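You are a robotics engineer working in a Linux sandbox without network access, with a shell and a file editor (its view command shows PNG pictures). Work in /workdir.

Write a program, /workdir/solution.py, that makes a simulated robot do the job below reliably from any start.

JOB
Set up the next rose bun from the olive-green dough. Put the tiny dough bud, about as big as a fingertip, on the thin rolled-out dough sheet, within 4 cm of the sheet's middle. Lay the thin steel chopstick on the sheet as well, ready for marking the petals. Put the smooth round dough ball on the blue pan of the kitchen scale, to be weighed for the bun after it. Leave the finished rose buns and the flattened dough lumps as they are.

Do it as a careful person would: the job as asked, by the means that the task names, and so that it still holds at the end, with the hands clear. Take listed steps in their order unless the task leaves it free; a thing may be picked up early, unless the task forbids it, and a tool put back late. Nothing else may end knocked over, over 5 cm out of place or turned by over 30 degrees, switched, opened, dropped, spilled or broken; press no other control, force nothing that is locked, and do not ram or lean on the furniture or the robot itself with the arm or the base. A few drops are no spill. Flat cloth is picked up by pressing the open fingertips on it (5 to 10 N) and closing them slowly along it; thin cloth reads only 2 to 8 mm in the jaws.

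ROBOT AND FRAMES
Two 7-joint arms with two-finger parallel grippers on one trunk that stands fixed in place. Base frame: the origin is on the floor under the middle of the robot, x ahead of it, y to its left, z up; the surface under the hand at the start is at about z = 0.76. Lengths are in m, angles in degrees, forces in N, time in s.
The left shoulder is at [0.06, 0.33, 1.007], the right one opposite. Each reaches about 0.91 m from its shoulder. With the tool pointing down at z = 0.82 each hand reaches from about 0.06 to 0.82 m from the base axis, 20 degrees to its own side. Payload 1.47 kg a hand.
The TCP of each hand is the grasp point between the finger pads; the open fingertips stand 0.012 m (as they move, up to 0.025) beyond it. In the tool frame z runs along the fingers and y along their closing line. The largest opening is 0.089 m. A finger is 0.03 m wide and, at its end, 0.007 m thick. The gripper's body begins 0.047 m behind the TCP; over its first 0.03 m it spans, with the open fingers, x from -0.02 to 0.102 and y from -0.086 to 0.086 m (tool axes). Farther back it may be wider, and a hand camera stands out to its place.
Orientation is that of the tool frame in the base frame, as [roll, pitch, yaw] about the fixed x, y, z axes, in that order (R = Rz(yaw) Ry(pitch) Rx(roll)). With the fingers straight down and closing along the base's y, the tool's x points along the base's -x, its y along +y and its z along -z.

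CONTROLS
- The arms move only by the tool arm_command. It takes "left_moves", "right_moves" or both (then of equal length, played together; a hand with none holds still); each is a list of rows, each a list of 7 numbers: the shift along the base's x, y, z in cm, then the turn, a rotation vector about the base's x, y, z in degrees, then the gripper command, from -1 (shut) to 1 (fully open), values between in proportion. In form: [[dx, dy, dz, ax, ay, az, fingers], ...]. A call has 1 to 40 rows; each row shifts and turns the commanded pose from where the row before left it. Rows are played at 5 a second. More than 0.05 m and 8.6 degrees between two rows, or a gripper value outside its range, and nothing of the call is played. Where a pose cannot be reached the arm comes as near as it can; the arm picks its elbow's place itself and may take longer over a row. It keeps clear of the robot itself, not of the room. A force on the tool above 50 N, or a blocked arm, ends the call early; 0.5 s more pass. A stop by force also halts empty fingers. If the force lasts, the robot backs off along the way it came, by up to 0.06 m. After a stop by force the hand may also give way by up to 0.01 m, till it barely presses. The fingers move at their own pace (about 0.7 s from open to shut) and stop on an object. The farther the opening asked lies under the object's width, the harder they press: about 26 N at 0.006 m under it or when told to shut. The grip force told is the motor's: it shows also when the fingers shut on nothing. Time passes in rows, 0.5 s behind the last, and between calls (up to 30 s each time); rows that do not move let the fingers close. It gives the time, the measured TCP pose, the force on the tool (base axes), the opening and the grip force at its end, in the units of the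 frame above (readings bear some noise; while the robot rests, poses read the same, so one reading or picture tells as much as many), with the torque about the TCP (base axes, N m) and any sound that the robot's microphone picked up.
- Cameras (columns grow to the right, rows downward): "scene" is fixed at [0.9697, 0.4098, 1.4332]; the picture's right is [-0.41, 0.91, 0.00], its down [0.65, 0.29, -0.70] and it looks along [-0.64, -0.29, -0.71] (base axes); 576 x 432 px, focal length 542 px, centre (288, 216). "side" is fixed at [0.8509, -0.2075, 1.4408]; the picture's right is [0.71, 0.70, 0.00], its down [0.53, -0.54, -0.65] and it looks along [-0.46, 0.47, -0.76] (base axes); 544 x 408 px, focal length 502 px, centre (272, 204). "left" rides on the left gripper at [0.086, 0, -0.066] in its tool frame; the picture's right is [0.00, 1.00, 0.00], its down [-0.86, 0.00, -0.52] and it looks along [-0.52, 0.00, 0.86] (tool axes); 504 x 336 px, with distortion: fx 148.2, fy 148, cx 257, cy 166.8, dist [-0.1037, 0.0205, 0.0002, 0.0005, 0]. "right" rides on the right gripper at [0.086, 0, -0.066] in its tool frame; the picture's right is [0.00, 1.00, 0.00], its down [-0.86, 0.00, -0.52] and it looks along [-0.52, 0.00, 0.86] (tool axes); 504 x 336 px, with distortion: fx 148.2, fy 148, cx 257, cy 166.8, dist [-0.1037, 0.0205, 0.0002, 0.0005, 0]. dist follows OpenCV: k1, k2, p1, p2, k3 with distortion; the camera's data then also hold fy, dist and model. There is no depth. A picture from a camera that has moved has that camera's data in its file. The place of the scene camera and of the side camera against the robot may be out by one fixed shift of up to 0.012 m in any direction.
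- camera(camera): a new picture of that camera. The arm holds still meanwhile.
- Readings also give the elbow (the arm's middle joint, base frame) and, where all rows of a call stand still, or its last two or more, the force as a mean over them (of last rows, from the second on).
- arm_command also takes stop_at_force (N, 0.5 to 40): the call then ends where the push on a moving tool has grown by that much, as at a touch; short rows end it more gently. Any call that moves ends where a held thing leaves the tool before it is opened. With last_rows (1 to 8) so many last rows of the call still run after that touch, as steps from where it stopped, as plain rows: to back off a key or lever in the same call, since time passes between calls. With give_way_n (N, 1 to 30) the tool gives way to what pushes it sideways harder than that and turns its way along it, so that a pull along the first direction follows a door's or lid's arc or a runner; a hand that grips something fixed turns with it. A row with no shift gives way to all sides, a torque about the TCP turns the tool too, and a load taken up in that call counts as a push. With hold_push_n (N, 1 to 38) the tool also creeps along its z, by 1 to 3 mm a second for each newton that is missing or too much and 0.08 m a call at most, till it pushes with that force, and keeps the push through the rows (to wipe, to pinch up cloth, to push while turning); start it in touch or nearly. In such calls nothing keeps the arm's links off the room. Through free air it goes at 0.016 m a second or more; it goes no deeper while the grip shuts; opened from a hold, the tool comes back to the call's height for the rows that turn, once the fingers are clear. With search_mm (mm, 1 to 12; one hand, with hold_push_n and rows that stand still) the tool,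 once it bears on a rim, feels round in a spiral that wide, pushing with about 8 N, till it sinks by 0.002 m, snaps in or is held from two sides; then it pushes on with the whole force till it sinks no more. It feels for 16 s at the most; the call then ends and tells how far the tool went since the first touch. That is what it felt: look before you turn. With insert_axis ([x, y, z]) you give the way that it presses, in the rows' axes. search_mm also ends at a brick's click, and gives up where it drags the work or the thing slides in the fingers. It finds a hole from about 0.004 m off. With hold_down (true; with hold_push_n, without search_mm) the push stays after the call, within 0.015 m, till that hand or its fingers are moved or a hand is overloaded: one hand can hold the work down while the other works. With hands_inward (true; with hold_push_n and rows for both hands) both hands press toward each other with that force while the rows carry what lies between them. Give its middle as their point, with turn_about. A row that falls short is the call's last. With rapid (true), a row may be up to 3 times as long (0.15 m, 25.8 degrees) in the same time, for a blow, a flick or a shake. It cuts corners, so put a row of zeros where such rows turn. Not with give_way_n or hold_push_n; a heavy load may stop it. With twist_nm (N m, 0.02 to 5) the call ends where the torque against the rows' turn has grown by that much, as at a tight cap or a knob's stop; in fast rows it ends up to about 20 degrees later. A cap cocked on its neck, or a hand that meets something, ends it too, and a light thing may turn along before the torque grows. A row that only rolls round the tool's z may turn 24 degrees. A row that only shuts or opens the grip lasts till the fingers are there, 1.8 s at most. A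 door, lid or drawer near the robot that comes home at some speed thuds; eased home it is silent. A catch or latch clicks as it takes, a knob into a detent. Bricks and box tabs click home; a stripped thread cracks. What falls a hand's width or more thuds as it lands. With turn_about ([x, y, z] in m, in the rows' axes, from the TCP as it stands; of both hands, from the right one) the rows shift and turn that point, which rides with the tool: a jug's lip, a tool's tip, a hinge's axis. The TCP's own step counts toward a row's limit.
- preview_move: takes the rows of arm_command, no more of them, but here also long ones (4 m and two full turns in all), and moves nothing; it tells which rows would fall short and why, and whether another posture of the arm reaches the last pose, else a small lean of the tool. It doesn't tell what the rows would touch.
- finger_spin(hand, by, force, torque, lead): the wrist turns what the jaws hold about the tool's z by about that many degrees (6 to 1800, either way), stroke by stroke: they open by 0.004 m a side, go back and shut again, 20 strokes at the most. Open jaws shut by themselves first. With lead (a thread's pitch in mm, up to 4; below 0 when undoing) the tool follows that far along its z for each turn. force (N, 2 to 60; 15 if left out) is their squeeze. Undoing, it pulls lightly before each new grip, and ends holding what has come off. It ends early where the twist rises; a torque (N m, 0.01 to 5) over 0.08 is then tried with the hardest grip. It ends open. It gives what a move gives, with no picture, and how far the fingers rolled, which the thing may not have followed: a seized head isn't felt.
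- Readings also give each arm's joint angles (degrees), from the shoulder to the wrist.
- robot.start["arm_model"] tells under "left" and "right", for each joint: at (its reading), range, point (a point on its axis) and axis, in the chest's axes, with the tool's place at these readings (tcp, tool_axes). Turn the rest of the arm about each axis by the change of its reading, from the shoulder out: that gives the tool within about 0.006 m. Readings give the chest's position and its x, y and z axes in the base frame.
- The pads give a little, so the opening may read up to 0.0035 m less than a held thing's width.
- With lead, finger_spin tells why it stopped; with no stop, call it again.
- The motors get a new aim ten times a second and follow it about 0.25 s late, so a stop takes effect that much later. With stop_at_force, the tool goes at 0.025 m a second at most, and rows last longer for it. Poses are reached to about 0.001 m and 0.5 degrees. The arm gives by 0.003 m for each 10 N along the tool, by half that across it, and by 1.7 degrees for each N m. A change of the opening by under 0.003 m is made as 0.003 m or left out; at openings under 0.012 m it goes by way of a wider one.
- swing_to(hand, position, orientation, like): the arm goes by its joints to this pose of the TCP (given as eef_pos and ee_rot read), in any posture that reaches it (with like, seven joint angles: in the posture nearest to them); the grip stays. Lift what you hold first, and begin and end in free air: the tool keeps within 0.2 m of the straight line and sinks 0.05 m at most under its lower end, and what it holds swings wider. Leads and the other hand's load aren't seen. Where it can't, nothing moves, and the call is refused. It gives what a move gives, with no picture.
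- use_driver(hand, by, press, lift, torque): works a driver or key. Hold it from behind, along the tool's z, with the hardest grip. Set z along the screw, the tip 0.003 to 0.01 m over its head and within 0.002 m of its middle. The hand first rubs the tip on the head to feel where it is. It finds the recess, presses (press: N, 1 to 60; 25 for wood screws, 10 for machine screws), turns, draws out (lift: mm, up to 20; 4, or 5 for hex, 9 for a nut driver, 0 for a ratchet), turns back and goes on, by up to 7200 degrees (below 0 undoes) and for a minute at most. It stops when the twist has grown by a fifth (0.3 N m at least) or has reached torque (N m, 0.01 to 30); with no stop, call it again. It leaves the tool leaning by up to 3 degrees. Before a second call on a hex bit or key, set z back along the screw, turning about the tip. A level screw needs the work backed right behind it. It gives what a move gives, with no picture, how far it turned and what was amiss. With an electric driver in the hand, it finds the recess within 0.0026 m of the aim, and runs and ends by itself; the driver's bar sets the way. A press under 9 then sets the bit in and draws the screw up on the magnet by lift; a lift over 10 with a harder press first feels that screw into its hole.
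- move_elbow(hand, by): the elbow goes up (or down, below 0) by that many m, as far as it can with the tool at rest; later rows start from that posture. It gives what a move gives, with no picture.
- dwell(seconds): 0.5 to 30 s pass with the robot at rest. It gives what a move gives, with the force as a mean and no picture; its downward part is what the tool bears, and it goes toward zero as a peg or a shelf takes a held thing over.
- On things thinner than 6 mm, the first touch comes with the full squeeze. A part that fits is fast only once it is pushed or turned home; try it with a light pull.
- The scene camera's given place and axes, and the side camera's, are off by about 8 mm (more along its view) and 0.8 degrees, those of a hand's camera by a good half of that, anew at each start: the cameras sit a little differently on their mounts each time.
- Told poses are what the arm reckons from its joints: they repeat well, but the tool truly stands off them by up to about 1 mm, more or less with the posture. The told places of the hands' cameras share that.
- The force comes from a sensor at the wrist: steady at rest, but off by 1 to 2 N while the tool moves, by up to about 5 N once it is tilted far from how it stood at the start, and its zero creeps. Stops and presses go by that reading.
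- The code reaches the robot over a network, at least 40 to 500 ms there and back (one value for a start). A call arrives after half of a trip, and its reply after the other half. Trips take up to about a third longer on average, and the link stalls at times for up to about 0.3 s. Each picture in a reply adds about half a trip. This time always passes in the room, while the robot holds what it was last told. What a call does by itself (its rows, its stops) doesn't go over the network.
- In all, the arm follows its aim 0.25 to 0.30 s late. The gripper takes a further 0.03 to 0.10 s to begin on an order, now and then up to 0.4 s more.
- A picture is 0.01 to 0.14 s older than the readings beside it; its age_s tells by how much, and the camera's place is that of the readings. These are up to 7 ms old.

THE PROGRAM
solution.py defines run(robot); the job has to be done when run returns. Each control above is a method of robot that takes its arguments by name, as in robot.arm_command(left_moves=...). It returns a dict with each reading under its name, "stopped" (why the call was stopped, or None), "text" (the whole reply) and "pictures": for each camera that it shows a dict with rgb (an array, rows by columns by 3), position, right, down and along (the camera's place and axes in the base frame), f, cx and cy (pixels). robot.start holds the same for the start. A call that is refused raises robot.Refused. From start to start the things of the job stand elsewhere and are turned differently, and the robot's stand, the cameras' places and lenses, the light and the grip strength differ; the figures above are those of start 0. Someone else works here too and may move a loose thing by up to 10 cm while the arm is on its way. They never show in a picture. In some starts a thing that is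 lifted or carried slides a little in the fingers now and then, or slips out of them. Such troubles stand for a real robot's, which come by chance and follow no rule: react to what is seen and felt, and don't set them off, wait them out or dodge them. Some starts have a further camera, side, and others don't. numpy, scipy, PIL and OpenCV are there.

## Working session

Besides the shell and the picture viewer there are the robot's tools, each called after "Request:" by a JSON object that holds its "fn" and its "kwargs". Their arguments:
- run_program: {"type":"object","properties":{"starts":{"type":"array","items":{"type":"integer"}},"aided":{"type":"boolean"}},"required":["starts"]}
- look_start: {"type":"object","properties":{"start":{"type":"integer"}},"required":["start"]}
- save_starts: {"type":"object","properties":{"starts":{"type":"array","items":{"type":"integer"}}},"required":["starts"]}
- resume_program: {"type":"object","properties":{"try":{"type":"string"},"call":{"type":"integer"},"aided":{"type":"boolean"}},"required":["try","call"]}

Start 0 reads:
t: 0.0
left_eef_pos: [0.5102, 0.4143, 1.0066]
left_ee_rot: [180.0, 0.0, -180.0]
left_contact_force: [0.0, 0.0, 0.0]
left_ft_torque: [0.0, 0.0, 0.0]
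left_opening: 0.0887
left_grip_force: 0.0
left_joint angles: [85.9, -41.8, -75.2, 111.5, -40.4, 83.4, -159.0]
left_elbow: [0.097, 0.518, 1.2341]
right_eef_pos: [0.4627, -0.017, 1.0571]
right_ee_rot: [-179.9, 0.0, -180.0]
right_contact_force: [0.0, 0.0, 0.0]
right_ft_torque: [0.0, 0.0, 0.0]
right_opening: 0.0887
right_grip_force: 0.1
right_joint angles: [25.3, 6.3, 13.5, 94.8, -1.5, 79.2, -141.0]
right_elbow: [0.1299, -0.2839, 1.2928]
chest position: [-0.0001, 0.0002, 1.007]
chest axes: [[1.0, 0.0, 0.0], [0.0, 1.0, 0.0], [0.0, 0.0, 1.0]]
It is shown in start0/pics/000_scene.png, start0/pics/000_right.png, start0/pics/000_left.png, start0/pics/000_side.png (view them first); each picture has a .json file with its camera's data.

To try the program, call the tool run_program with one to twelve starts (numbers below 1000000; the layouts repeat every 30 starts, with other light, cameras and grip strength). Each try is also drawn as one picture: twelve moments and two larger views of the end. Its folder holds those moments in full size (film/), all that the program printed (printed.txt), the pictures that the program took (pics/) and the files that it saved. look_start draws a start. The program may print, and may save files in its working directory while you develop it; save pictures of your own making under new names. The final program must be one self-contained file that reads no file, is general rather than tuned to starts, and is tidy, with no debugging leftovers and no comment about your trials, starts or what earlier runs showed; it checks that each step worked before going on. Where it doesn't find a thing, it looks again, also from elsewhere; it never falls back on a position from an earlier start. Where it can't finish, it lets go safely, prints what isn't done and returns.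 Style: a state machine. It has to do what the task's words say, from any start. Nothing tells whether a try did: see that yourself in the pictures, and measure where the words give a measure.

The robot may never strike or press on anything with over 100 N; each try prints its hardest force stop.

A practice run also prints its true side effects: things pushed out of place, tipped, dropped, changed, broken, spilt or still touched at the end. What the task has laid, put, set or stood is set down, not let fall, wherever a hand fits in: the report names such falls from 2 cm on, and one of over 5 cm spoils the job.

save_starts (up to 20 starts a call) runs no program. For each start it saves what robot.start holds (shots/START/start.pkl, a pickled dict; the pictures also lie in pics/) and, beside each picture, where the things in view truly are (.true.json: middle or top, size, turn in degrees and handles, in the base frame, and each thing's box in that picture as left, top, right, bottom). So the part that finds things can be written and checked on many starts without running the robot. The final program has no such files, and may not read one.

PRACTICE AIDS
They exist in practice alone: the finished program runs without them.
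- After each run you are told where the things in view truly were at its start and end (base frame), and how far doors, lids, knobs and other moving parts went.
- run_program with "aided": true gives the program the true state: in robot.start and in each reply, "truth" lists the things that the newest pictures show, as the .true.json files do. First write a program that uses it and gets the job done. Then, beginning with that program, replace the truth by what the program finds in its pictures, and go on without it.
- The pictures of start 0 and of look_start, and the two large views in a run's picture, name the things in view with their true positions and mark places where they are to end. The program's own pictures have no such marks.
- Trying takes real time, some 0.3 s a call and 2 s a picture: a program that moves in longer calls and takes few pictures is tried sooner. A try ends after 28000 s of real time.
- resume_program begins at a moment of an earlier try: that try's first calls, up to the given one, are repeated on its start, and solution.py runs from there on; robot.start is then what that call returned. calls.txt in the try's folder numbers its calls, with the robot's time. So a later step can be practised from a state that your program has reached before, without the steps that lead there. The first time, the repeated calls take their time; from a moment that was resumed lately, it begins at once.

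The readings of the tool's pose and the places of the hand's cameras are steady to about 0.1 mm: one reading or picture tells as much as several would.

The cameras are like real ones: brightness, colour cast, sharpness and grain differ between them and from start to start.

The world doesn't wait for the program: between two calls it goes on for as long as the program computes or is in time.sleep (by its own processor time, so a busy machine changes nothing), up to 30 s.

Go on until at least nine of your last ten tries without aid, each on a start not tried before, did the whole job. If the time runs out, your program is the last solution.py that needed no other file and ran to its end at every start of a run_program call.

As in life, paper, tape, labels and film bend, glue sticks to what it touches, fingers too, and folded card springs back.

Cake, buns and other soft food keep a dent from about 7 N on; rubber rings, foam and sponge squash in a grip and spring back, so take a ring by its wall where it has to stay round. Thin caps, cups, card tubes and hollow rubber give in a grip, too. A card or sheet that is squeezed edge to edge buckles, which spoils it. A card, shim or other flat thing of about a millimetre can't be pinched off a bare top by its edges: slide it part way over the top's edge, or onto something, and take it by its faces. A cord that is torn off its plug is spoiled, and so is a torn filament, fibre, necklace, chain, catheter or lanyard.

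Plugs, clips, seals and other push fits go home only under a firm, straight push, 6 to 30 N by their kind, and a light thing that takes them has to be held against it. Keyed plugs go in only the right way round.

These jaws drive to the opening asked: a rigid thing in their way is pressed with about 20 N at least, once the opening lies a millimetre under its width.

```bash
cd /workdir; ls -laR . | head -50; cat start0/pics/*.json; nproc; python3 -V; pip list 2>/dev/null
```

```text
.:
total 16
drwxr-xr-x  4 agent agent 4096 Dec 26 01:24 .
drwxr-xr-x 22 root  root  4096 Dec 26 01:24 ..
drwxr-xr-x  2 agent agent 4096 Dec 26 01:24 pics
drwxr-xr-x  3 agent agent 4096 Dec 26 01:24 start0

./pics:
total 8
drwxr-xr-x 2 agent agent 4096 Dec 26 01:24 .
drwxr-xr-x 4 agent agent 4096 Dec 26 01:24 ..

./start0:
total 12
drwxr-xr-x 3 agent agent 4096 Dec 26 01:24 .
drwxr-xr-x 4 agent agent 4096 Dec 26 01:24 ..
drwxr-xr-x 2 agent agent 4096 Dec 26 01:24 pics

./start0/pics:
total 1232
drwxr-xr-x 2 agent agent   4096 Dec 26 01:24 .
drwxr-xr-x 3 agent agent   4096 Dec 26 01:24 ..
-rw-r--r-- 1 agent agent    273 Jan  1  1970 000_left.json
-rw-r--r-- 1 agent agent 260650 Jan  1  1970 000_left.png
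-rw-r--r-- 1 agent agent    276 Jan  1  1970 000_right.json
-rw-r--r-- 1 agent agent 257516 Jan  1  1970 000_right.png
-rw-r--r-- 1 agent agent    198 Jan  1  1970 000_scene.json
-rw-r--r-- 1 agent agent 355204 Jan  1  1970 000_scene.png
-rw-r--r-- 1 agent agent    195 Jan  1  1970 000_side.json
-rw-r--r-- 1 agent agent 357849 Jan  1  1970 000_side.png
{"position": [0.4235, 0.4146, 1.0725], "right": [-0.0008, 1.0, 0.0004], "down": [0.8562, 0.0004, 0.5166], "along": [0.5166, 0.0007, -0.8562], "f": 148.2, "cx": 257.0, "cy": 166.8, "fy": 148.0, "dist": [-0.1037, 0.0205, 0.0002, 0.0005, 0], "model": "radial", "age_s": 0.046}{"position": [0.3756, -0.0174, 1.1236], "right": [-0.0006, 1.0, -0.0016], "down": [0.8565, 0.0013, 0.5162], "along": [0.5162, -0.0011, -0.8565], "f": 148.2, "cx": 257.0, "cy": 166.8, "fy": 148.0, "dist": [-0.1037, 0.0205, 0.0002, 0.0005, 0], "model": "radial", "age_s": 0.047}{"position": [0.9697, 0.4098, 1.4332], "right": [-0.4132, 0.9106, 0.0], "down": [0.6467, 0.2934, -0.7041], "along": [-0.6412, -0.2909, -0.7101], "f": 542.4, "cx": 288.0, "cy": 216.0, "age_s": 0.035}{"position": [0.8509, -0.2075, 1.4408], "right": [0.7122, 0.702, 0.0], "down": [0.5309, -0.5386, -0.6542], "along": [-0.4593, 0.466, -0.7563], "f": 501.9, "cx": 272.0, "cy": 204.0, "age_s": 0.05}2
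Python 3.13.15
```

View /workdir/start0/pics/000_scene.png

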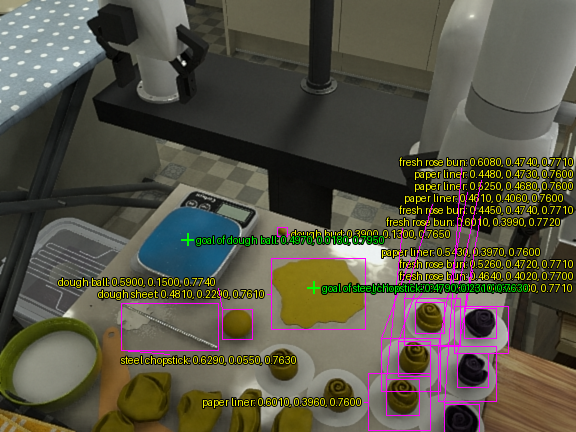

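View /workdir/start0/pics/000_side.png

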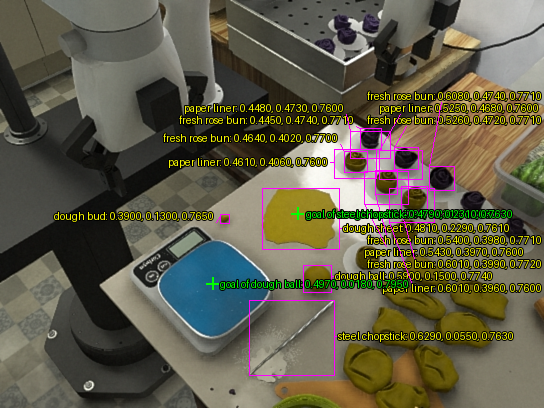

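View /workdir/start0/pics/000_left.png

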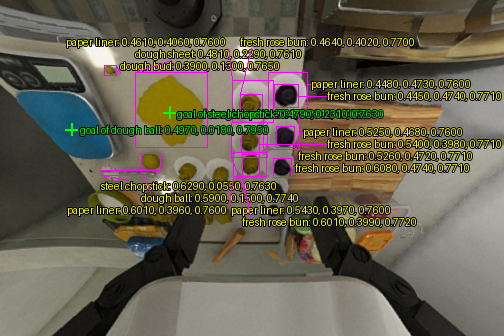

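View /workdir/start0/pics/000_right.png

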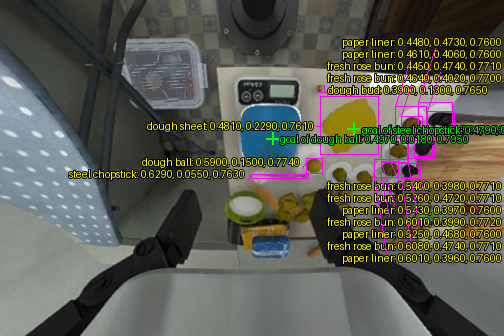

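Request:
{"fn": "save_starts", "kwargs": {"starts": [0,1,2,3,4,5,6,7,8,9,10,11,12,13,14,15,16,17,18,19]}}

```text
shots/0: start.pkl, pics/000_scene.true.json, pics/000_right.true.json, pics/000_left.true.json, pics/000_side.true.json
shots/1: start.pkl, pics/000_scene.true.json, pics/000_right.true.json, pics/000_left.true.json, pics/000_side.true.json
shots/2: start.pkl, pics/000_scene.true.json, pics/000_right.true.json, pics/000_left.true.json, pics/000_side.true.json
shots/3: start.pkl, pics/000_scene.true.json, pics/000_right.true.json, pics/000_left.true.json, pics/000_side.true.json
shots/4: start.pkl, pics/000_scene.true.json, pics/000_right.true.json, pics/000_left.true.json, pics/000_side.true.json
shots/5: start.pkl, pics/000_scene.true.json, pics/000_right.true.json, pics/000_left.true.json, pics/000_side.true.json
shots/6: start.pkl, pics/000_scene.true.json, pics/000_right.true.json, pics/000_left.true.json, pics/000_side.true.json
shots/7: start.pkl, pics/000_scene.true.json, pics/000_right.true.json, pics/000_left.true.json, pics/000_side.true.json
shots/8: start.pkl, pics/000_scene.true.json, pics/000_right.true.json, pics/000_left.true.json, pics/000_side.true.json
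shots/9: start.pkl, pics/000_scene.true.json, pics/000_right.true.json, pics/000_left.true.json, pics/000_side.true.json
shots/10: start.pkl, pics/000_scene.true.json, pics/000_right.true.json, pics/000_left.true.json, pics/000_side.true.json
shots/11: start.pkl, pics/000_scene.true.json, pics/000_right.true.json, pics/000_left.true.json, pics/000_side.true.json
shots/12: start.pkl, pics/000_scene.true.json, pics/000_right.true.json, pics/000_left.true.json, pics/000_side.true.json
shots/13: start.pkl, pics/000_scene.true.json, pics/000_right.true.json, pics/000_left.true.json, pics/000_side.true.json
shots/14: start.pkl, pics/000_scene.true.json, pics/000_right.true.json, pics/000_left.true.json, pics/000_side.true.json
shots/15: start.pkl, pics/000_scene.true.json, pics/000_right.true.json, pics/000_left.true.json, pics/000_side.true.json
shots/16: start.pkl, pics/000_scene.true.json, pics/000_right.true.json, pics/000_left.true.json, pics/000_side.true.json
shots/17: start.pkl, pics/000_scene.true.json, pics/000_right.true.json, pics/000_left.true.json, pics/000_side.true.json
shots/18: start.pkl, pics/000_scene.true.json, pics/000_right.true.json, pics/000_left.true.json, pics/000_side.true.json
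shots/19: start.pkl, pics/000_scene.true.json, pics/000_right.true.json, pics/000_left.true.json, pics/000_side.true.json
```

```bash
cd /workdir; ls shots/0 shots/0/pics; cat shots/0/pics/000_scene.true.json | head -c 5000; python3 -c "
import pickle
d=pickle.load(open('shots/0/start.pkl','rb'))
for k,v in d.items():
    if k=='pictures':
        for c,p in v.items(): print(c,{a:(b if a!='rgb' else b.shape) for a,b in p.items()})
    else: print(k,v)
"
```

```text
shots/0:
pics
start.pkl

shots/0/pics:
000_left.json
000_left.png
000_left.true.json
000_right.json
000_right.png
000_right.true.json
000_scene.json
000_scene.png
000_scene.true.json
000_side.json
000_side.png
000_side.true.json
{"time_s": 0.0, "things": [{"name": "dough bud", "centre": [0.39, 0.13, 0.765], "corners": [[0.396, 0.132, 0.766], [0.39, 0.138, 0.766], [0.383, 0.128, 0.766], [0.394, 0.124, 0.762]], "top_z": 0.772, "box": [277, 227, 287, 236]}, {"name": "dough sheet", "centre": [0.481, 0.229, 0.761], "corners": [[0.556, 0.213, 0.761], [0.48, 0.309, 0.761], [0.405, 0.247, 0.761], [0.471, 0.152, 0.761]], "top_z": 0.761, "own_corners": [[0.432, 0.279, 0.761], [0.444, 0.169, 0.761], [0.549, 0.202, 0.761], [0.517, 0.291, 0.761]], "lies_open": 1.0, "box": [271, 258, 365, 329]}, {"name": "steel chopstick", "centre": [0.629, 0.055, 0.763], "size": [0.171, 0.006, 0.006], "yaw": -92.0, "tilt": 6, "foot_top_z": [0.76, 0.766], "box": [121, 303, 218, 350]}, {"name": "dough ball", "centre": [0.59, 0.15, 0.774], "corners": [[0.611, 0.146, 0.774], [0.594, 0.171, 0.774], [0.569, 0.154, 0.774], [0.586, 0.129, 0.774]], "top_z": 0.79, "box": [222, 309, 252, 339]}, {"name": "scale's pan", "top": [0.497, 0.018, 0.795], "size": [0.124, 0.132], "yaw": -88.0}, {"name": "fresh rose bun", "centre": [0.54, 0.398, 0.771], "corners":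 [[0.56, 0.399, 0.767], [0.534, 0.419, 0.767], [0.52, 0.396, 0.772], [0.545, 0.38, 0.767]], "top_z": 0.792, "box": [398, 341, 430, 376]}, {"name": "fresh rose bun", "centre": [0.464, 0.402, 0.77], "corners": [[0.486, 0.402, 0.771], [0.465, 0.423, 0.761], [0.444, 0.403, 0.769], [0.464, 0.382, 0.77]], "top_z": 0.787, "box": [415, 302, 444, 333]}, {"name": "fresh rose bun", "centre": [0.526, 0.472, 0.771], "corners": [[0.545, 0.471, 0.765], [0.527, 0.494, 0.77], [0.508, 0.475, 0.779], [0.528, 0.457, 0.77]], "top_z": 0.788, "box": [457, 353, 488, 387]}, {"name": "paper liner", "centre": [0.543, 0.397, 0.76], "corners": [[0.584, 0.397, 0.76], [0.532, 0.436, 0.761], [0.502, 0.397, 0.76], [0.543, 0.356, 0.76]], "top_z": 0.761, "own_corners": [[0.513, 0.426, 0.76], [0.515, 0.368, 0.76], [0.572, 0.368, 0.761], [0.571, 0.425, 0.76]], "lies_open": 1.0, "box": [381, 338, 440, 391]}, {"name": "fresh rose bun", "centre": [0.601, 0.399, 0.772], "corners": [[0.621, 0.395, 0.772], [0.61, 0.418, 0.771], [0.579, 0.405, 0.771], [0.591, 0.382, 0.772]], "top_z": 0.796, "box": [386, 379, 419, 415]}, {"name": "fresh rose bun", "centre": [0.445, 0.474, 0.771], "corners": [[0.463, 0.465, 0.764], [0.446, 0.491, 0.78], [0.429, 0.48, 0.771], [0.44, 0.455, 0.764]], "top_z": 0.79, "box": [464, 308, 496, 338]}, {"name": "paper liner", "centre": [0.461, 0.406, 0.76], "corners": [[0.501, 0.417, 0.76], [0.45, 0.446, 0.761], [0.425, 0.385, 0.76], [0.471, 0.367, 0.76]], "top_z": 0.761, "own_corners": [[0.432, 0.435, 0.76], [0.431, 0.377, 0.76], [0.49, 0.378, 0.76], [0.49, 0.436, 0.76]], "lies_open": 1.0, "box": [404, 298, 460, 345]}, {"name": "paper liner", "centre": [0.525, 0.468, 0.76], "corners": [[0.561, 0.488, 0.76], [0.505, 0.504, 0.76], [0.489, 0.447, 0.76], [0.536, 0.429, 0.76]], "top_z": 0.76, "own_corners":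 [[0.497, 0.497, 0.76], [0.495, 0.438, 0.76], [0.554, 0.44, 0.76], [0.554, 0.497, 0.76]], "lies_open": 1.0, "box": [438, 346, 496, 401]}, {"name": "paper liner", "centre": [0.448, 0.473, 0.76], "corners": [[0.487, 0.483, 0.76], [0.437, 0.513, 0.76], [0.408, 0.462, 0.76], [0.469, 0.437, 0.76]], "top_z": 0.76, "own_corners": [[0.418, 0.502, 0.76], [0.419, 0.444, 0.76], [0.477, 0.443, 0.76], [0.476, 0.501, 0.76]], "lies_open": 1.0, "box": [454, 306, 508, 353]}, {"name": "fresh rose bun", "centre": [0.608, 0.474, 0.771], "corners": [[0.627, 0.474, 0.77], [0.608, 0.494, 0.771], [0.589, 0.474, 0.77], [0.609, 0.457, 0.772]], "top_z": 0.791, "box": [444, 404, 479, 432]}, {"name": "paper liner", "centre": [0.601, 0.396, 0.76], "corners": [[0.636, 0.416, 0.76], [0.572, 0.425, 0.76], [0.565, 0.375, 0.76], [0.621, 0.361, 0.76]], "top_z": 0.761, "own_corners": [[0.572, 0.425, 0.76], [0.572, 0.367, 0.76], [0.63, 0.367, 0.76], [0.63, 0.425, 0.76]], "lies_open": 1.0, "box": [368, 373, 430, 430]}]}stopped None
text t: 0.0
left_eef_pos: [0.5102, 0.4143, 1.0066]
left_ee_rot: [180.0, 0.0, -180.0]
left_contact_force: [0.0, 0.0, 0.0]
left_ft_torque: [0.0, 0.0, 0.0]
left_opening: 0.0887
left_grip_force: 0.0
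left_joint angles: [85.9, -41.8, -75.2, 111.5, -40.4, 83.4, -159.0]
left_elbow: [0.097, 0.518, 1.2341]
right_eef_pos: [0.4627, -0.017, 1.0571]
right_ee_rot: [-179.9, 0.0, -180.0]
right_contact_force: [0.0, 0.0, 0.0]
right_ft_torque: [0.0, 0.0, 0.0]
right_opening: 0.0887
right_grip_force: 0.1
right_joint angles: [25.3, 6.3, 13.5, 94.8, -1.5, 79.2, -141.0]
right_elbow: [0.1299, -0.2839, 1.2928]
chest position: [-0.0001, 0.0002, 1.007]
chest axes: [[1.0, 0.0, 0.0], [0.0, 1.0, 0.0], [0.0, 0.0, 1.0]]
t 0.0
left_eef_pos [0.5102, 0.4143, 1.0066]
left_ee_rot [180.0, 0.0, -180.0]
left_contact_force [0.0, 0.0, 0.0]
left_ft_torque [0.0, 0.0, 0.0]
left_opening 0.0887
left_grip_force 0.0
left_joint angles [85.9, -41.8, -75.2, 111.5, -40.4, 83.4, -159.0]
left_elbow [0.097, 0.518, 1.2341]
right_eef_pos [0.4627, -0.017, 1.0571]
right_ee_rot [-179.9, 0.0, -180.0]
right_contact_force [0.0, 0.0, 0.0]
right_ft_torque [0.0, 0.0, 0.0]
right_opening 0.0887
right_grip_force 0.1
right_joint angles [25.3, 6.3, 13.5, 94.8, -1.5, 79.2, -141.0]
right_elbow [0.1299, -0.2839, 1.2928]
chest position [-0.0001, 0.0002, 1.007]
chest axes [[1.0, 0.0, 0.0], [0.0, 1.0, 0.0], [0.0, 0.0, 1.0]]
scene {'position': array([0.9697, 0.4098, 1.4332]), 'right': array([-0.4132,  0.9106,  0.    ]), 'down': array([ 0.6467,  0.2934, -0.7041]), 'along': array([-0.6412, -0.2909, -0.7101]), 'f': 542.4, 'cx': 288.0, 'cy': 216.0, 'age_s': 0.035, 'rgb': (432, 576, 3)}
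right {'position': array([ 0.3756, -0.0174,  1.1236]), 'right': array([-6.0e-04,  1.0e+00, -1.6e-03]), 'down': array([0.8565, 0.0013, 0.5162]), 'along': array([ 0.5162, -0.0011, -0.8565]), 'f': 148.2, 'cx': 257.0, 'cy': 166.8, 'fy': 148.0, 'dist': array([-0.1037,  0.0205,  0.0002,  0.0005,  0.    ]), 'model': 'radial', 'age_s': 0.047, 'rgb': (336, 504, 3)}
left {'position': array([0.4235, 0.4146, 1.0725]), 'right': array([-8.e-04,  1.e+00,  4.e-04]), 'down': array([8.562e-01, 4.000e-04, 5.166e-01]), 'along': array([ 5.166e-01,  7.000e-04, -8.562e-01]), 'f': 148.2, 'cx': 257.0, 'cy': 166.8, 'fy': 148.0, 'dist': array([-0.1037,  0.0205,  0.0002,  0.0005,  0.    ]), 'model': 'radial', 'age_s': 0.046, 'rgb': (336, 504, 3)}
side {'position': array([ 0.8509, -0.2075,  1.4408]), 'right': array([0.7122, 0.702 , 0.    ]), 'down': array([ 0.5309, -0.5386, -0.6542]), 'along': array([-0.4593,  0.466 , -0.7563]), 'f': 501.9, 'cx': 272.0, 'cy': 204.0, 'age_s': 0.05, 'rgb': (408, 544, 3)}
arm_model {'left': {'at': [85.87, -41.77, -75.25, 111.5, -40.45, 83.4, -159.04], 'range': [[-175.0, 175.0], [-116.0, 118.0], [-175.0, 175.0], [-3.0, 181.0], [-175.0, 175.0], [-95.0, 178.0], [-175.0, 175.0]], 'point': [[0.06, 0.33, 0.0], [0.06, 0.33, 0.0], [0.0459, 0.5247, 0.2185], [0.0973, 0.5184, 0.2274], [0.4394, 0.4413, 0.2465], [0.4394, 0.4413, 0.2465], [0.5103, 0.4142, 0.1494]], 'axis': [[0.0, 0.0, -1.0], [0.9974, 0.072, 0.0], [0.048, -0.6644, -0.7459], [0.2021, 0.7377, -0.6441], [-0.9277, 0.355, 0.1156], [0.3575, 0.9339, 0.0004], [0.0004, -0.0005, 1.0]], 'slides': [False, False, False, False, False, False, False], 'tcp': [0.5102, 0.4142, -0.0004], 'tool_axes': [[-1.0, -0.0004, 0.0004], [-0.0004, 1.0, 0.0005], [-0.0004, 0.0005, -1.0]]}, 'right': {'at': [25.3, 6.3, 13.47, 94.77, -1.53, 79.2, -141.03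], 'range': [[-175.0, 175.0], [-116.0, 118.0], [-175.0, 175.0], [-3.0, 181.0], [-175.0, 175.0], [-95.0, 178.0], [-175.0, 175.0]], 'point': [[0.06, -0.33, 0.0], [0.06, -0.33, 0.0], [0.0891, -0.3163, 0.2912], [0.1297, -0.2835, 0.2856], [0.4039, -0.0643, 0.297], [0.4039, -0.0643, 0.297], [0.4628, -0.0167, 0.1999]], 'axis': [[0.0, 0.0, 1.0], [-0.4273, 0.9041, 0.0], [0.0992, 0.0469, 0.994], [-0.6249, 0.7803, 0.0256], [0.7634, 0.6176, -0.1889], [-0.6291, 0.7774, -0.0006], [-0.0009, -0.0015, -1.0]], 'slides': [False, False, False, False, False, False, False], 'tcp': [0.4627, -0.0169, 0.0501], 'tool_axes': [[-1.0, -0.0002, 0.0009], [-0.0002, 1.0, -0.0015], [-0.0009, -0.0015, -1.0]]}}
```

Request:
{"fn": "save_starts", "kwargs": {"starts": [20,21,22,23,24,25,26,27,28,29,30,31,32,33,34,35,36,37,38,39]}}

```text
shots/20: start.pkl, pics/000_scene.true.json, pics/000_right.true.json, pics/000_left.true.json, pics/000_side.true.json
shots/21: start.pkl, pics/000_scene.true.json, pics/000_right.true.json, pics/000_left.true.json, pics/000_side.true.json
shots/22: start.pkl, pics/000_scene.true.json, pics/000_right.true.json, pics/000_left.true.json, pics/000_side.true.json
shots/23: start.pkl, pics/000_scene.true.json, pics/000_right.true.json, pics/000_left.true.json, pics/000_side.true.json
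shots/24: start.pkl, pics/000_scene.true.json, pics/000_right.true.json, pics/000_left.true.json, pics/000_side.true.json
shots/25: start.pkl, pics/000_scene.true.json, pics/000_right.true.json, pics/000_left.true.json, pics/000_side.true.json
shots/26: start.pkl, pics/000_scene.true.json, pics/000_right.true.json, pics/000_left.true.json, pics/000_side.true.json
shots/27: start.pkl, pics/000_scene.true.json, pics/000_right.true.json, pics/000_left.true.json, pics/000_side.true.json
shots/28: start.pkl, pics/000_scene.true.json, pics/000_right.true.json, pics/000_left.true.json, pics/000_side.true.json
shots/29: start.pkl, pics/000_scene.true.json, pics/000_right.true.json, pics/000_left.true.json, pics/000_side.true.json
shots/30: start.pkl, pics/000_scene.true.json, pics/000_right.true.json, pics/000_left.true.json, pics/000_side.true.json
shots/31: start.pkl, pics/000_scene.true.json, pics/000_right.true.json, pics/000_left.true.json, pics/000_side.true.json
shots/32: start.pkl, pics/000_scene.true.json, pics/000_right.true.json, pics/000_left.true.json, pics/000_side.true.json
shots/33: start.pkl, pics/000_scene.true.json, pics/000_right.true.json, pics/000_left.true.json, pics/000_side.true.json
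shots/34: start.pkl, pics/000_scene.true.json, pics/000_right.true.json, pics/000_left.true.json, pics/000_side.true.json
shots/35: start.pkl, pics/000_scene.true.json, pics/000_right.true.json, pics/000_left.true.json, pics/000_side.true.json
shots/36: start.pkl, pics/000_scene.true.json, pics/000_right.true.json, pics/000_left.true.json, pics/000_side.true.json
shots/37: start.pkl, pics/000_scene.true.json, pics/000_right.true.json, pics/000_left.true.json, pics/000_side.true.json
shots/38: start.pkl, pics/000_scene.true.json, pics/000_right.true.json, pics/000_left.true.json, pics/000_side.true.json
shots/39: start.pkl, pics/000_scene.true.json, pics/000_right.true.json, pics/000_left.true.json, pics/000_side.true.json
```

```bash
cd /workdir; mkdir -p dev; cat > dev/summ.py <<'E'
import pickle, json, glob, numpy as np
from PIL import Image
for s in range(40):
    d=pickle.load(open(f'shots/{s}/start.pkl','rb'))
    T={}
    for f in glob.glob(f'shots/{s}/pics/*.true.json'):
        for t in json.load(open(f))['things']:
            T.setdefault(t['name'],t)
    g=lambda n,k='centre': T.get(n,{}).get(k)
    print(s, 'side' in d['pictures'], 'L',d['left_eef_pos'],d['left_ee_rot'],'R',d['right_eef_pos'],d['right_ee_rot'])
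    print('    bud',g('dough bud'),g('dough bud','top_z'),'sheet',g('dough sheet'),'stick',g('steel chopstick'),g('steel chopstick','yaw'),g('steel chopstick','size'),'ball',g('dough ball'),g('dough ball','top_z'),'pan',g("scale's pan",'top'),g("scale's pan",'yaw'),g("scale's pan",'size'), set(T)-{'dough bud','dough sheet','steel chopstick','dough ball',"scale's pan",'fresh rose bun','paper liner'})
for k in range(0,36,12):
    W=Image.new('RGB',(576*4,432*3))
    for i in range(12):
        d=pickle.load(open(f'shots/{k+i}/start.pkl','rb'))
        W.paste(Image.fromarray(d['pictures']['scene']['rgb']),(576*(i%4),432*(i//4)))
    W.save(f'dev/scene{k}.png')
E
python3 dev/summ.py
```

```text
0 True L [0.5102, 0.4143, 1.0066] [180.0, 0.0, -180.0] R [0.4627, -0.017, 1.0571] [-179.9, 0.0, -180.0]
    bud [0.39, 0.13, 0.765] 0.772 sheet [0.481, 0.229, 0.761] stick [0.629, 0.055, 0.763] -92.0 [0.171, 0.006, 0.006] ball [0.59, 0.15, 0.774] 0.79 pan [0.497, 0.018, 0.795] -88.0 [0.124, 0.132] set()
1 True L [0.4201, 0.3722, 1.0271] [-180.0, 0.1, 179.9] R [0.4575, -0.0691, 1.0332] [-180.0, 0.0, 179.9]
    bud [0.34, 0.08, 0.765] 0.772 sheet [0.431, 0.178, 0.761] stick [0.592, -0.024, 0.763] -89.0 [0.171, 0.006, 0.006] ball [0.54, 0.1, 0.774] 0.79 pan [0.447, -0.033, 0.795] -89.0 [0.124, 0.132] {'kitchen scale', "scale's TARE key", "scale's ON key"}
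2 True L [0.4198, 0.3291, 1.028] [180.0, -0.1, -179.9] R [0.4609, -0.0389, 1.0276] [180.0, 0.0, 180.0]
    bud [0.34, 0.08, 0.765] 0.772 sheet [0.431, 0.178, 0.761] stick [0.575, -0.009, 0.763] 73.0 [0.171, 0.006, 0.006] ball [0.54, 0.1, 0.774] 0.79 pan [0.447, -0.033, 0.795] -89.0 [0.124, 0.132] {'kitchen scale', "scale's TARE key", "scale's ON key"}
3 True L [0.4605, 0.4, 1.0367] [180.0, 0.1, -180.0] R [0.4613, -0.0387, 0.9976] [180.0, 0.1, 179.9]
    bud [0.34, 0.08, 0.765] 0.772 sheet [0.431, 0.178, 0.761] stick [0.603, 0.011, 0.763] 90.0 [0.171, 0.006, 0.006] ball [0.54, 0.1, 0.774] 0.79 pan [0.447, -0.033, 0.795] -89.0 [0.124, 0.132] {'kitchen scale', "scale's ON key", "scale's TARE key", 'dough crumb'}
4 True L [0.39, 0.2481, 1.0742] [180.0, -0.1, -180.0] R [0.4571, -0.0727, 1.0154] [180.0, 0.1, 180.0]
    bud [0.39, 0.08, 0.765] 0.772 sheet [0.481, 0.178, 0.761] stick [0.618, -0.012, 0.763] 103.0 [0.171, 0.006, 0.006] ball [0.59, 0.1, 0.774] 0.79 pan [0.497, -0.033, 0.795] -89.0 [0.124, 0.132] {'kitchen scale', "scale's TARE key", "scale's ON key"}
5 True L [0.4384, 0.3607, 1.0073] [-180.0, 0.0, 180.0] R [0.4615, -0.0322, 1.0146] [-180.0, 0.0, 180.0]
    bud [0.39, 0.13, 0.765] 0.772 sheet [0.481, 0.228, 0.761] stick [0.608, 0.014, 0.763] 83.0 [0.171, 0.006, 0.006] ball [0.59, 0.15, 0.774] 0.79 pan [0.497, 0.017, 0.795] -89.0 [0.124, 0.132] {'kitchen scale', "scale's TARE key", "scale's ON key"}
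6 True L [0.3905, 0.2476, 1.0699] [179.9, -0.1, 179.9] R [0.3906, -0.0282, 1.072] [180.0, 0.0, -180.0]
    bud [0.34, 0.08, 0.765] 0.772 sheet [0.431, 0.178, 0.761] stick [0.55, -0.029, 0.763] -93.0 [0.171, 0.006, 0.006] ball [0.54, 0.1, 0.774] 0.79 pan [0.447, -0.033, 0.795] -89.0 [0.124, 0.132] {'kitchen scale', "scale's TARE key", "scale's ON key"}
7 True L [0.4819, 0.4038, 1.017] [-180.0, 0.1, 180.0] R [0.4629, -0.0029, 1.0169] [-180.0, 0.0, 180.0]
    bud [0.39, 0.08, 0.765] 0.772 sheet [0.481, 0.178, 0.761] stick [0.571, 0.211, 0.763] -88.0 [0.171, 0.006, 0.006] ball [0.59, 0.1, 0.774] 0.79 pan [0.497, -0.033, 0.795] -89.0 [0.124, 0.132] {'kitchen scale', "scale's TARE key", "scale's ON key"}
8 True L [0.4997, 0.4012, 0.983] [180.0, 0.0, 180.0] R [0.4514, -0.0985, 1.0079] [-180.0, -0.1, -180.0]
    bud [0.34, 0.08, 0.765] 0.772 sheet [0.431, 0.179, 0.761] stick [0.587, 0.055, 0.763] 98.0 [0.171, 0.006, 0.006] ball [0.54, 0.1, 0.774] 0.79 pan [0.447, -0.032, 0.795] -88.0 [0.124, 0.132] {'kitchen scale'}
9 True L [0.4324, 0.3412, 1.0315] [-180.0, 0.0, 179.6] R [0.5025, -0.0842, 1.0121] [180.0, -0.1, 180.0]
    bud [0.39, 0.08, 0.765] 0.772 sheet [0.481, 0.178, 0.761] stick [0.619, 0.028, 0.763] -92.0 [0.171, 0.006, 0.006] ball [0.59, 0.1, 0.774] 0.79 pan [0.497, -0.033, 0.795] -89.0 [0.124, 0.132] {'kitchen scale', "scale's TARE key", "scale's ON key"}
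10 True L [0.4543, 0.4832, 1.0261] [179.9, 0.0, 179.9] R [0.3874, -0.0568, 1.055] [179.9, 0.1, -179.9]
    bud [0.44, 0.13, 0.765] 0.772 sheet [0.531, 0.229, 0.761] stick [0.693, 0.112, 0.763] -95.0 [0.171, 0.006, 0.006] ball [0.64, 0.15, 0.774] 0.79 pan [0.547, 0.018, 0.795] -88.0 [0.124, 0.132] {'proved rose bun', "scale's TARE key", "scale's ON key"}
11 True L [0.4266, 0.3223, 1.0042] [-179.9, 0.0, -180.0] R [0.4616, -0.034, 0.9743] [-180.0, 0.0, -180.0]
    bud [0.39, 0.08, 0.765] 0.772 sheet [0.481, 0.178, 0.761] stick [0.651, 0.059, 0.763] 94.0 [0.171, 0.006, 0.006] ball [0.59, 0.1, 0.774] 0.79 pan [0.497, -0.033, 0.795] -89.0 [0.124, 0.132] {'kitchen scale', "scale's TARE key", "scale's ON key"}
12 True L [0.4178, 0.315, 1.0394] [180.0, 0.0, -180.0] R [0.4572, -0.0711, 1.0182] [180.0, 0.0, 180.0]
    bud [0.44, 0.08, 0.765] 0.772 sheet [0.531, 0.178, 0.761] stick [0.7, 0.017, 0.763] -97.0 [0.171, 0.006, 0.006] ball [0.64, 0.1, 0.774] 0.79 pan [0.547, -0.033, 0.795] -89.0 [0.124, 0.132] {'kitchen scale', "scale's TARE key", "scale's ON key"}
13 True L [0.4439, 0.2938, 1.0205] [-180.0, 0.0, -180.0] R [0.4893, -0.0874, 0.9853] [-180.0, 0.1, 180.0]
    bud [0.34, 0.08, 0.765] 0.772 sheet [0.431, 0.178, 0.761] stick [0.585, 0.013, 0.763] 94.0 [0.171, 0.006, 0.006] ball [0.54, 0.1, 0.774] 0.79 pan [0.447, -0.033, 0.795] -89.0 [0.124, 0.132] {'kitchen scale', "scale's ON key", "scale's TARE key", 'dough crumb'}
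14 True L [0.505, 0.3591, 1.0571] [180.0, 0.0, 180.0] R [0.4609, -0.0366, 1.043] [180.0, -0.2, 179.9]
    bud [0.39, 0.08, 0.765] 0.772 sheet [0.481, 0.179, 0.761] stick [0.631, 0.024, 0.763] 88.0 [0.171, 0.006, 0.006] ball [0.59, 0.1, 0.774] 0.79 pan [0.497, -0.032, 0.795] -88.0 [0.124, 0.132] {'kitchen scale', "scale's TARE key", "scale's ON key"}
15 True L [0.4652, 0.3499, 1.0129] [180.0, 0.0, 180.0] R [0.4565, -0.0758, 1.0486] [-180.0, 0.0, 180.0]
    bud [0.34, 0.08, 0.765] 0.772 sheet [0.431, 0.178, 0.761] stick [0.604, -0.012, 0.763] -92.0 [0.171, 0.006, 0.006] ball [0.54, 0.1, 0.774] 0.79 pan [0.447, -0.033, 0.795] -89.0 [0.124, 0.132] set()
16 True L [0.374, 0.3515, 1.075] [179.9, 0.0, -180.0] R [0.4623, -0.0228, 1.0663] [-180.0, 0.0, 180.0]
    bud [0.39, 0.13, 0.765] 0.772 sheet [0.481, 0.229, 0.761] stick [0.632, 0.062, 0.763] -101.0 [0.171, 0.006, 0.006] ball [0.59, 0.15, 0.774] 0.79 pan [0.497, 0.018, 0.795] -88.0 [0.124, 0.132] {'kitchen scale', "scale's TARE key", "scale's ON key"}
17 True L [0.4102, 0.3107, 1.0663] [179.9, -0.1, 179.9] R [0.4928, -0.0111, 1.0231] [-179.9, 0.0, -179.9]
    bud [0.34, 0.08, 0.765] 0.772 sheet [0.431, 0.178, 0.761] stick [0.586, 0.06, 0.763] 100.0 [0.171, 0.006, 0.006] ball [0.54, 0.1, 0.774] 0.79 pan [0.447, -0.033, 0.795] -89.0 [0.124, 0.132] {'dough piece', 'dough crumb', 'kitchen scale', "scale's TARE key", "scale's ON key"}
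18 True L [0.4247, 0.3237, 1.0263] [180.0, 0.0, -180.0] R [0.3855, -0.0698, 1.0568] [-180.0, 0.0, -180.0]
    bud [0.34, 0.08, 0.765] 0.772 sheet [0.431, 0.178, 0.761] stick [0.592, -0.003, 0.763] 91.0 [0.171, 0.006, 0.006] ball [0.54, 0.1, 0.774] 0.79 pan [0.447, -0.033, 0.795] -89.0 [0.124, 0.132] {'kitchen scale', "scale's TARE key", "scale's ON key"}
19 True L [0.4406, 0.3749, 1.0273] [180.0, 0.1, 179.9] R [0.4618, -0.0392, 0.9867] [-180.0, 0.1, 179.9]
    bud [0.34, 0.08, 0.765] 0.772 sheet [0.431, 0.178, 0.761] stick [0.602, 0.007, 0.763] -86.0 [0.171, 0.006, 0.006] ball [0.54, 0.1, 0.774] 0.79 pan [0.447, -0.033, 0.795] -89.0 [0.124, 0.132] {'kitchen scale', "scale's TARE key", "scale's ON key"}
20 True L [0.3826, 0.26, 1.0715] [-180.0, 0.2, -180.0] R [0.4883, -0.0935, 0.9736] [-180.0, -0.1, 179.8]
    bud [0.39, 0.08, 0.765] 0.772 sheet [0.481, 0.178, 0.761] stick [0.593, -0.01, 0.763] 90.0 [0.171, 0.006, 0.006] ball [0.59, 0.1, 0.774] 0.79 pan [0.497, -0.033, 0.795] -89.0 [0.124, 0.132] {'dough crumb', 'kitchen scale', 'jar lid', "scale's TARE key", "scale's ON key"}
21 True L [0.3726, 0.2747, 1.0747] [179.9, 0.0, 180.0] R [0.3875, -0.0614, 1.0739] [-179.9, 0.0, 179.9]
    bud [0.39, 0.13, 0.765] 0.772 sheet [0.481, 0.228, 0.761] stick [0.614, 0.036, 0.763] -92.0 [0.171, 0.006, 0.006] ball [0.59, 0.15, 0.774] 0.79 pan [0.497, 0.017, 0.795] -89.0 [0.124, 0.132] {'kitchen scale', "scale's ON key"}
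22 True L [0.3893, 0.3284, 1.0615] [180.0, 0.0, -180.0] R [0.4532, -0.095, 1.0471] [180.0, 0.0, 180.0]
    bud [0.39, 0.08, 0.765] 0.772 sheet [0.481, 0.179, 0.761] stick [0.631, -0.004, 0.763] 99.0 [0.171, 0.006, 0.006] ball [0.59, 0.1, 0.774] 0.79 pan [0.497, -0.032, 0.795] -88.0 [0.124, 0.132] {'kitchen scale', "scale's TARE key", "scale's ON key"}
23 True L [0.4529, 0.2843, 1.0116] [-180.0, 0.0, 180.0] R [0.454, -0.0901, 0.9977] [180.0, 0.0, 179.9]
    bud [0.44, 0.08, 0.765] 0.772 sheet [0.531, 0.178, 0.761] stick [0.689, 0.052, 0.763] 78.0 [0.171, 0.006, 0.006] ball [0.64, 0.1, 0.774] 0.79 pan [0.547, -0.033, 0.795] -89.0 [0.124, 0.132] {'kitchen scale', "scale's TARE key", "scale's ON key"}
24 True L [0.3737, 0.2736, 1.0721] [-179.9, -0.1, 179.9] R [0.5393, -0.1015, 0.9797] [-180.0, 0.0, -180.0]
    bud [0.44, 0.08, 0.765] 0.772 sheet [0.531, 0.178, 0.761] stick [0.693, 0.045, 0.763] 101.0 [0.171, 0.006, 0.006] ball [0.64, 0.1, 0.774] 0.79 pan [0.547, -0.033, 0.795] -89.0 [0.124, 0.132] {'dough piece', 'kitchen scale', 'jar lid', "scale's TARE key", "scale's ON key"}
25 True L [0.4682, 0.3258, 1.0574] [179.9, 0.0, 180.0] R [0.4521, -0.0992, 0.9928] [-180.0, 0.0, 180.0]
    bud [0.34, 0.08, 0.765] 0.772 sheet [0.431, 0.179, 0.761] stick [0.58, -0.002, 0.763] -100.0 [0.171, 0.006, 0.006] ball [0.54, 0.1, 0.774] 0.79 pan [0.447, -0.032, 0.795] -88.0 [0.124, 0.132] {'kitchen scale', "scale's ON key", "scale's TARE key", 'dough crumb'}
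26 True L [0.4814, 0.3777, 1.0122] [180.0, -0.1, 179.9] R [0.4491, -0.1129, 1.0328] [179.9, 0.0, -180.0]
    bud [0.44, 0.08, 0.765] 0.772 sheet [0.531, 0.178, 0.761] stick [0.693, 0.048, 0.763] -90.0 [0.171, 0.006, 0.006] ball [0.64, 0.1, 0.774] 0.79 pan [0.547, -0.033, 0.795] -89.0 [0.124, 0.132] {'kitchen scale', "scale's TARE key", "scale's ON key"}
27 True L [0.4962, 0.42, 1.0489] [180.0, 0.0, 179.9] R [0.4618, -0.029, 1.0668] [179.9, 0.1, 179.9]
    bud [0.39, 0.08, 0.765] 0.772 sheet [0.481, 0.178, 0.761] stick [0.625, 0.057, 0.763] 89.0 [0.171, 0.006, 0.006] ball [0.59, 0.1, 0.774] 0.79 pan [0.497, -0.033, 0.795] -89.0 [0.124, 0.132] {'kitchen scale', "scale's TARE key", "scale's ON key"}
28 True L [0.4736, 0.3627, 1.0477] [-179.9, -0.1, -179.8] R [0.3804, -0.0926, 1.0609] [180.0, 0.0, -180.0]
    bud [0.39, 0.08, 0.765] 0.772 sheet [0.481, 0.179, 0.761] stick [0.63, 0.064, 0.763] 83.0 [0.171, 0.006, 0.006] ball [0.59, 0.1, 0.774] 0.79 pan [0.497, -0.032, 0.795] -88.0 [0.124, 0.132] {"scale's TARE key", "scale's ON key"}
29 True L [0.4609, 0.4646, 0.9684] [-179.9, -0.1, 180.0] R [0.5387, -0.0134, 1.0124] [180.0, 0.0, 180.0]
    bud [0.34, 0.08, 0.765] 0.772 sheet [0.431, 0.178, 0.761] stick [0.584, 0.063, 0.763] -93.0 [0.171, 0.006, 0.006] ball [0.54, 0.1, 0.774] 0.79 pan [0.447, -0.033, 0.795] -89.0 [0.124, 0.132] set()
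30 True L [0.4099, 0.3194, 1.0757] [-179.9, 0.1, -179.9] R [0.4629, -0.0029, 1.0293] [-180.0, 0.0, 180.0]
    bud [0.39, 0.13, 0.765] 0.772 sheet [0.481, 0.229, 0.761] stick [0.629, 0.055, 0.763] -92.0 [0.171, 0.006, 0.006] ball [0.59, 0.15, 0.774] 0.79 pan [0.497, 0.018, 0.795] -88.0 [0.124, 0.132] {'kitchen scale', "scale's ON key", "scale's TARE key", 'dough crumb'}
31 True L [0.4454, 0.2877, 0.9922] [-180.0, 0.0, 180.0] R [0.4595, -0.0545, 0.9911] [180.0, 0.0, -180.0]
    bud [0.34, 0.08, 0.765] 0.772 sheet [0.431, 0.178, 0.761] stick [0.592, -0.024, 0.763] -89.0 [0.171, 0.006, 0.006] ball [0.54, 0.1, 0.774] 0.79 pan [0.447, -0.033, 0.795] -89.0 [0.124, 0.132] {'kitchen scale', "scale's TARE key", "scale's ON key"}
32 True L [0.3882, 0.2514, 1.0753] [-180.0, 0.0, 179.9] R [0.4545, -0.0873, 1.0354] [180.0, 0.0, 180.0]
    bud [0.34, 0.08, 0.765] 0.772 sheet [0.431, 0.178, 0.761] stick [0.575, -0.009, 0.763] 73.0 [0.171, 0.006, 0.006] ball [0.54, 0.1, 0.774] 0.79 pan [0.447, -0.033, 0.795] -89.0 [0.124, 0.132] {'kitchen scale', "scale's TARE key", "scale's ON key"}
33 True L [0.5197, 0.3551, 1.0541] [180.0, 0.0, -180.0] R [0.3889, -0.0468, 1.0608] [-180.0, 0.0, -180.0]
    bud [0.34, 0.08, 0.765] 0.772 sheet [0.431, 0.179, 0.761] stick [0.603, 0.011, 0.763] 90.0 [0.171, 0.006, 0.006] ball [0.54, 0.1, 0.774] 0.79 pan [0.447, -0.032, 0.795] -88.0 [0.124, 0.132] {'kitchen scale', "scale's TARE key", "scale's ON key"}
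34 True L [0.4344, 0.3772, 1.0716] [179.9, 0.1, 179.8] R [0.4588, -0.0632, 0.9863] [-180.0, 0.0, 180.0]
    bud [0.39, 0.08, 0.765] 0.772 sheet [0.481, 0.178, 0.761] stick [0.618, -0.012, 0.763] 103.0 [0.171, 0.006, 0.006] ball [0.59, 0.1, 0.774] 0.79 pan [0.497, -0.033, 0.795] -89.0 [0.124, 0.132] {'kitchen scale', "scale's ON key", "scale's TARE key", 'dough crumb'}
35 True L [0.4842, 0.3945, 0.9769] [180.0, 0.0, 180.0] R [0.4631, -0.0036, 0.9737] [-179.9, 0.1, 179.9]
    bud [0.39, 0.13, 0.765] 0.772 sheet [0.481, 0.228, 0.761] stick [0.608, 0.014, 0.763] 83.0 [0.171, 0.006, 0.006] ball [0.59, 0.15, 0.774] 0.79 pan [0.497, 0.017, 0.795] -89.0 [0.124, 0.132] {'kitchen scale', "scale's TARE key", "scale's ON key"}
36 True L [0.3778, 0.2674, 1.0756] [180.0, 0.1, -180.0] R [0.455, -0.0871, 1.0143] [180.0, 0.0, 179.9]
    bud [0.34, 0.08, 0.765] 0.772 sheet [0.431, 0.178, 0.761] stick [0.55, -0.029, 0.763] -93.0 [0.171, 0.006, 0.006] ball [0.54, 0.1, 0.774] 0.79 pan [0.447, -0.033, 0.795] -89.0 [0.124, 0.132] {'dough crumb', 'kitchen scale', 'jar lid', "scale's TARE key", "scale's ON key"}
37 True L [0.436, 0.4399, 0.997] [-180.0, 0.0, 180.0] R [0.4615, -0.0339, 0.9903] [-180.0, 0.0, 179.9]
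    bud [0.39, 0.08, 0.765] 0.772 sheet [0.481, 0.178, 0.761] stick [0.571, 0.211, 0.763] -88.0 [0.171, 0.006, 0.006] ball [0.59, 0.1, 0.774] 0.79 pan [0.497, -0.033, 0.795] -89.0 [0.124, 0.132] {'kitchen scale', "scale's TARE key", "scale's ON key"}
38 True L [0.4707, 0.4351, 0.9694] [-179.9, 0.1, -180.0] R [0.462, -0.0188, 0.9999] [-179.9, -0.2, -179.9]
    bud [0.34, 0.08, 0.765] 0.772 sheet [0.431, 0.178, 0.761] stick [0.587, 0.055, 0.763] 98.0 [0.171, 0.006, 0.006] ball [0.54, 0.1, 0.774] 0.79 pan [0.447, -0.033, 0.795] -89.0 [0.124, 0.132] {'kitchen scale'}
39 True L [0.4253, 0.2841, 1.0138] [-179.9, 0.0, 180.0] R [0.4507, -0.1061, 1.0349] [180.0, 0.1, 180.0]
    bud [0.39, 0.08, 0.765] 0.772 sheet [0.481, 0.179, 0.761] stick [0.619, 0.028, 0.763] -92.0 [0.171, 0.006, 0.006] ball [0.59, 0.1, 0.774] 0.79 pan [0.497, -0.032, 0.795] -88.0 [0.124, 0.132] {'kitchen scale', "scale's TARE key", "scale's ON key"}
```

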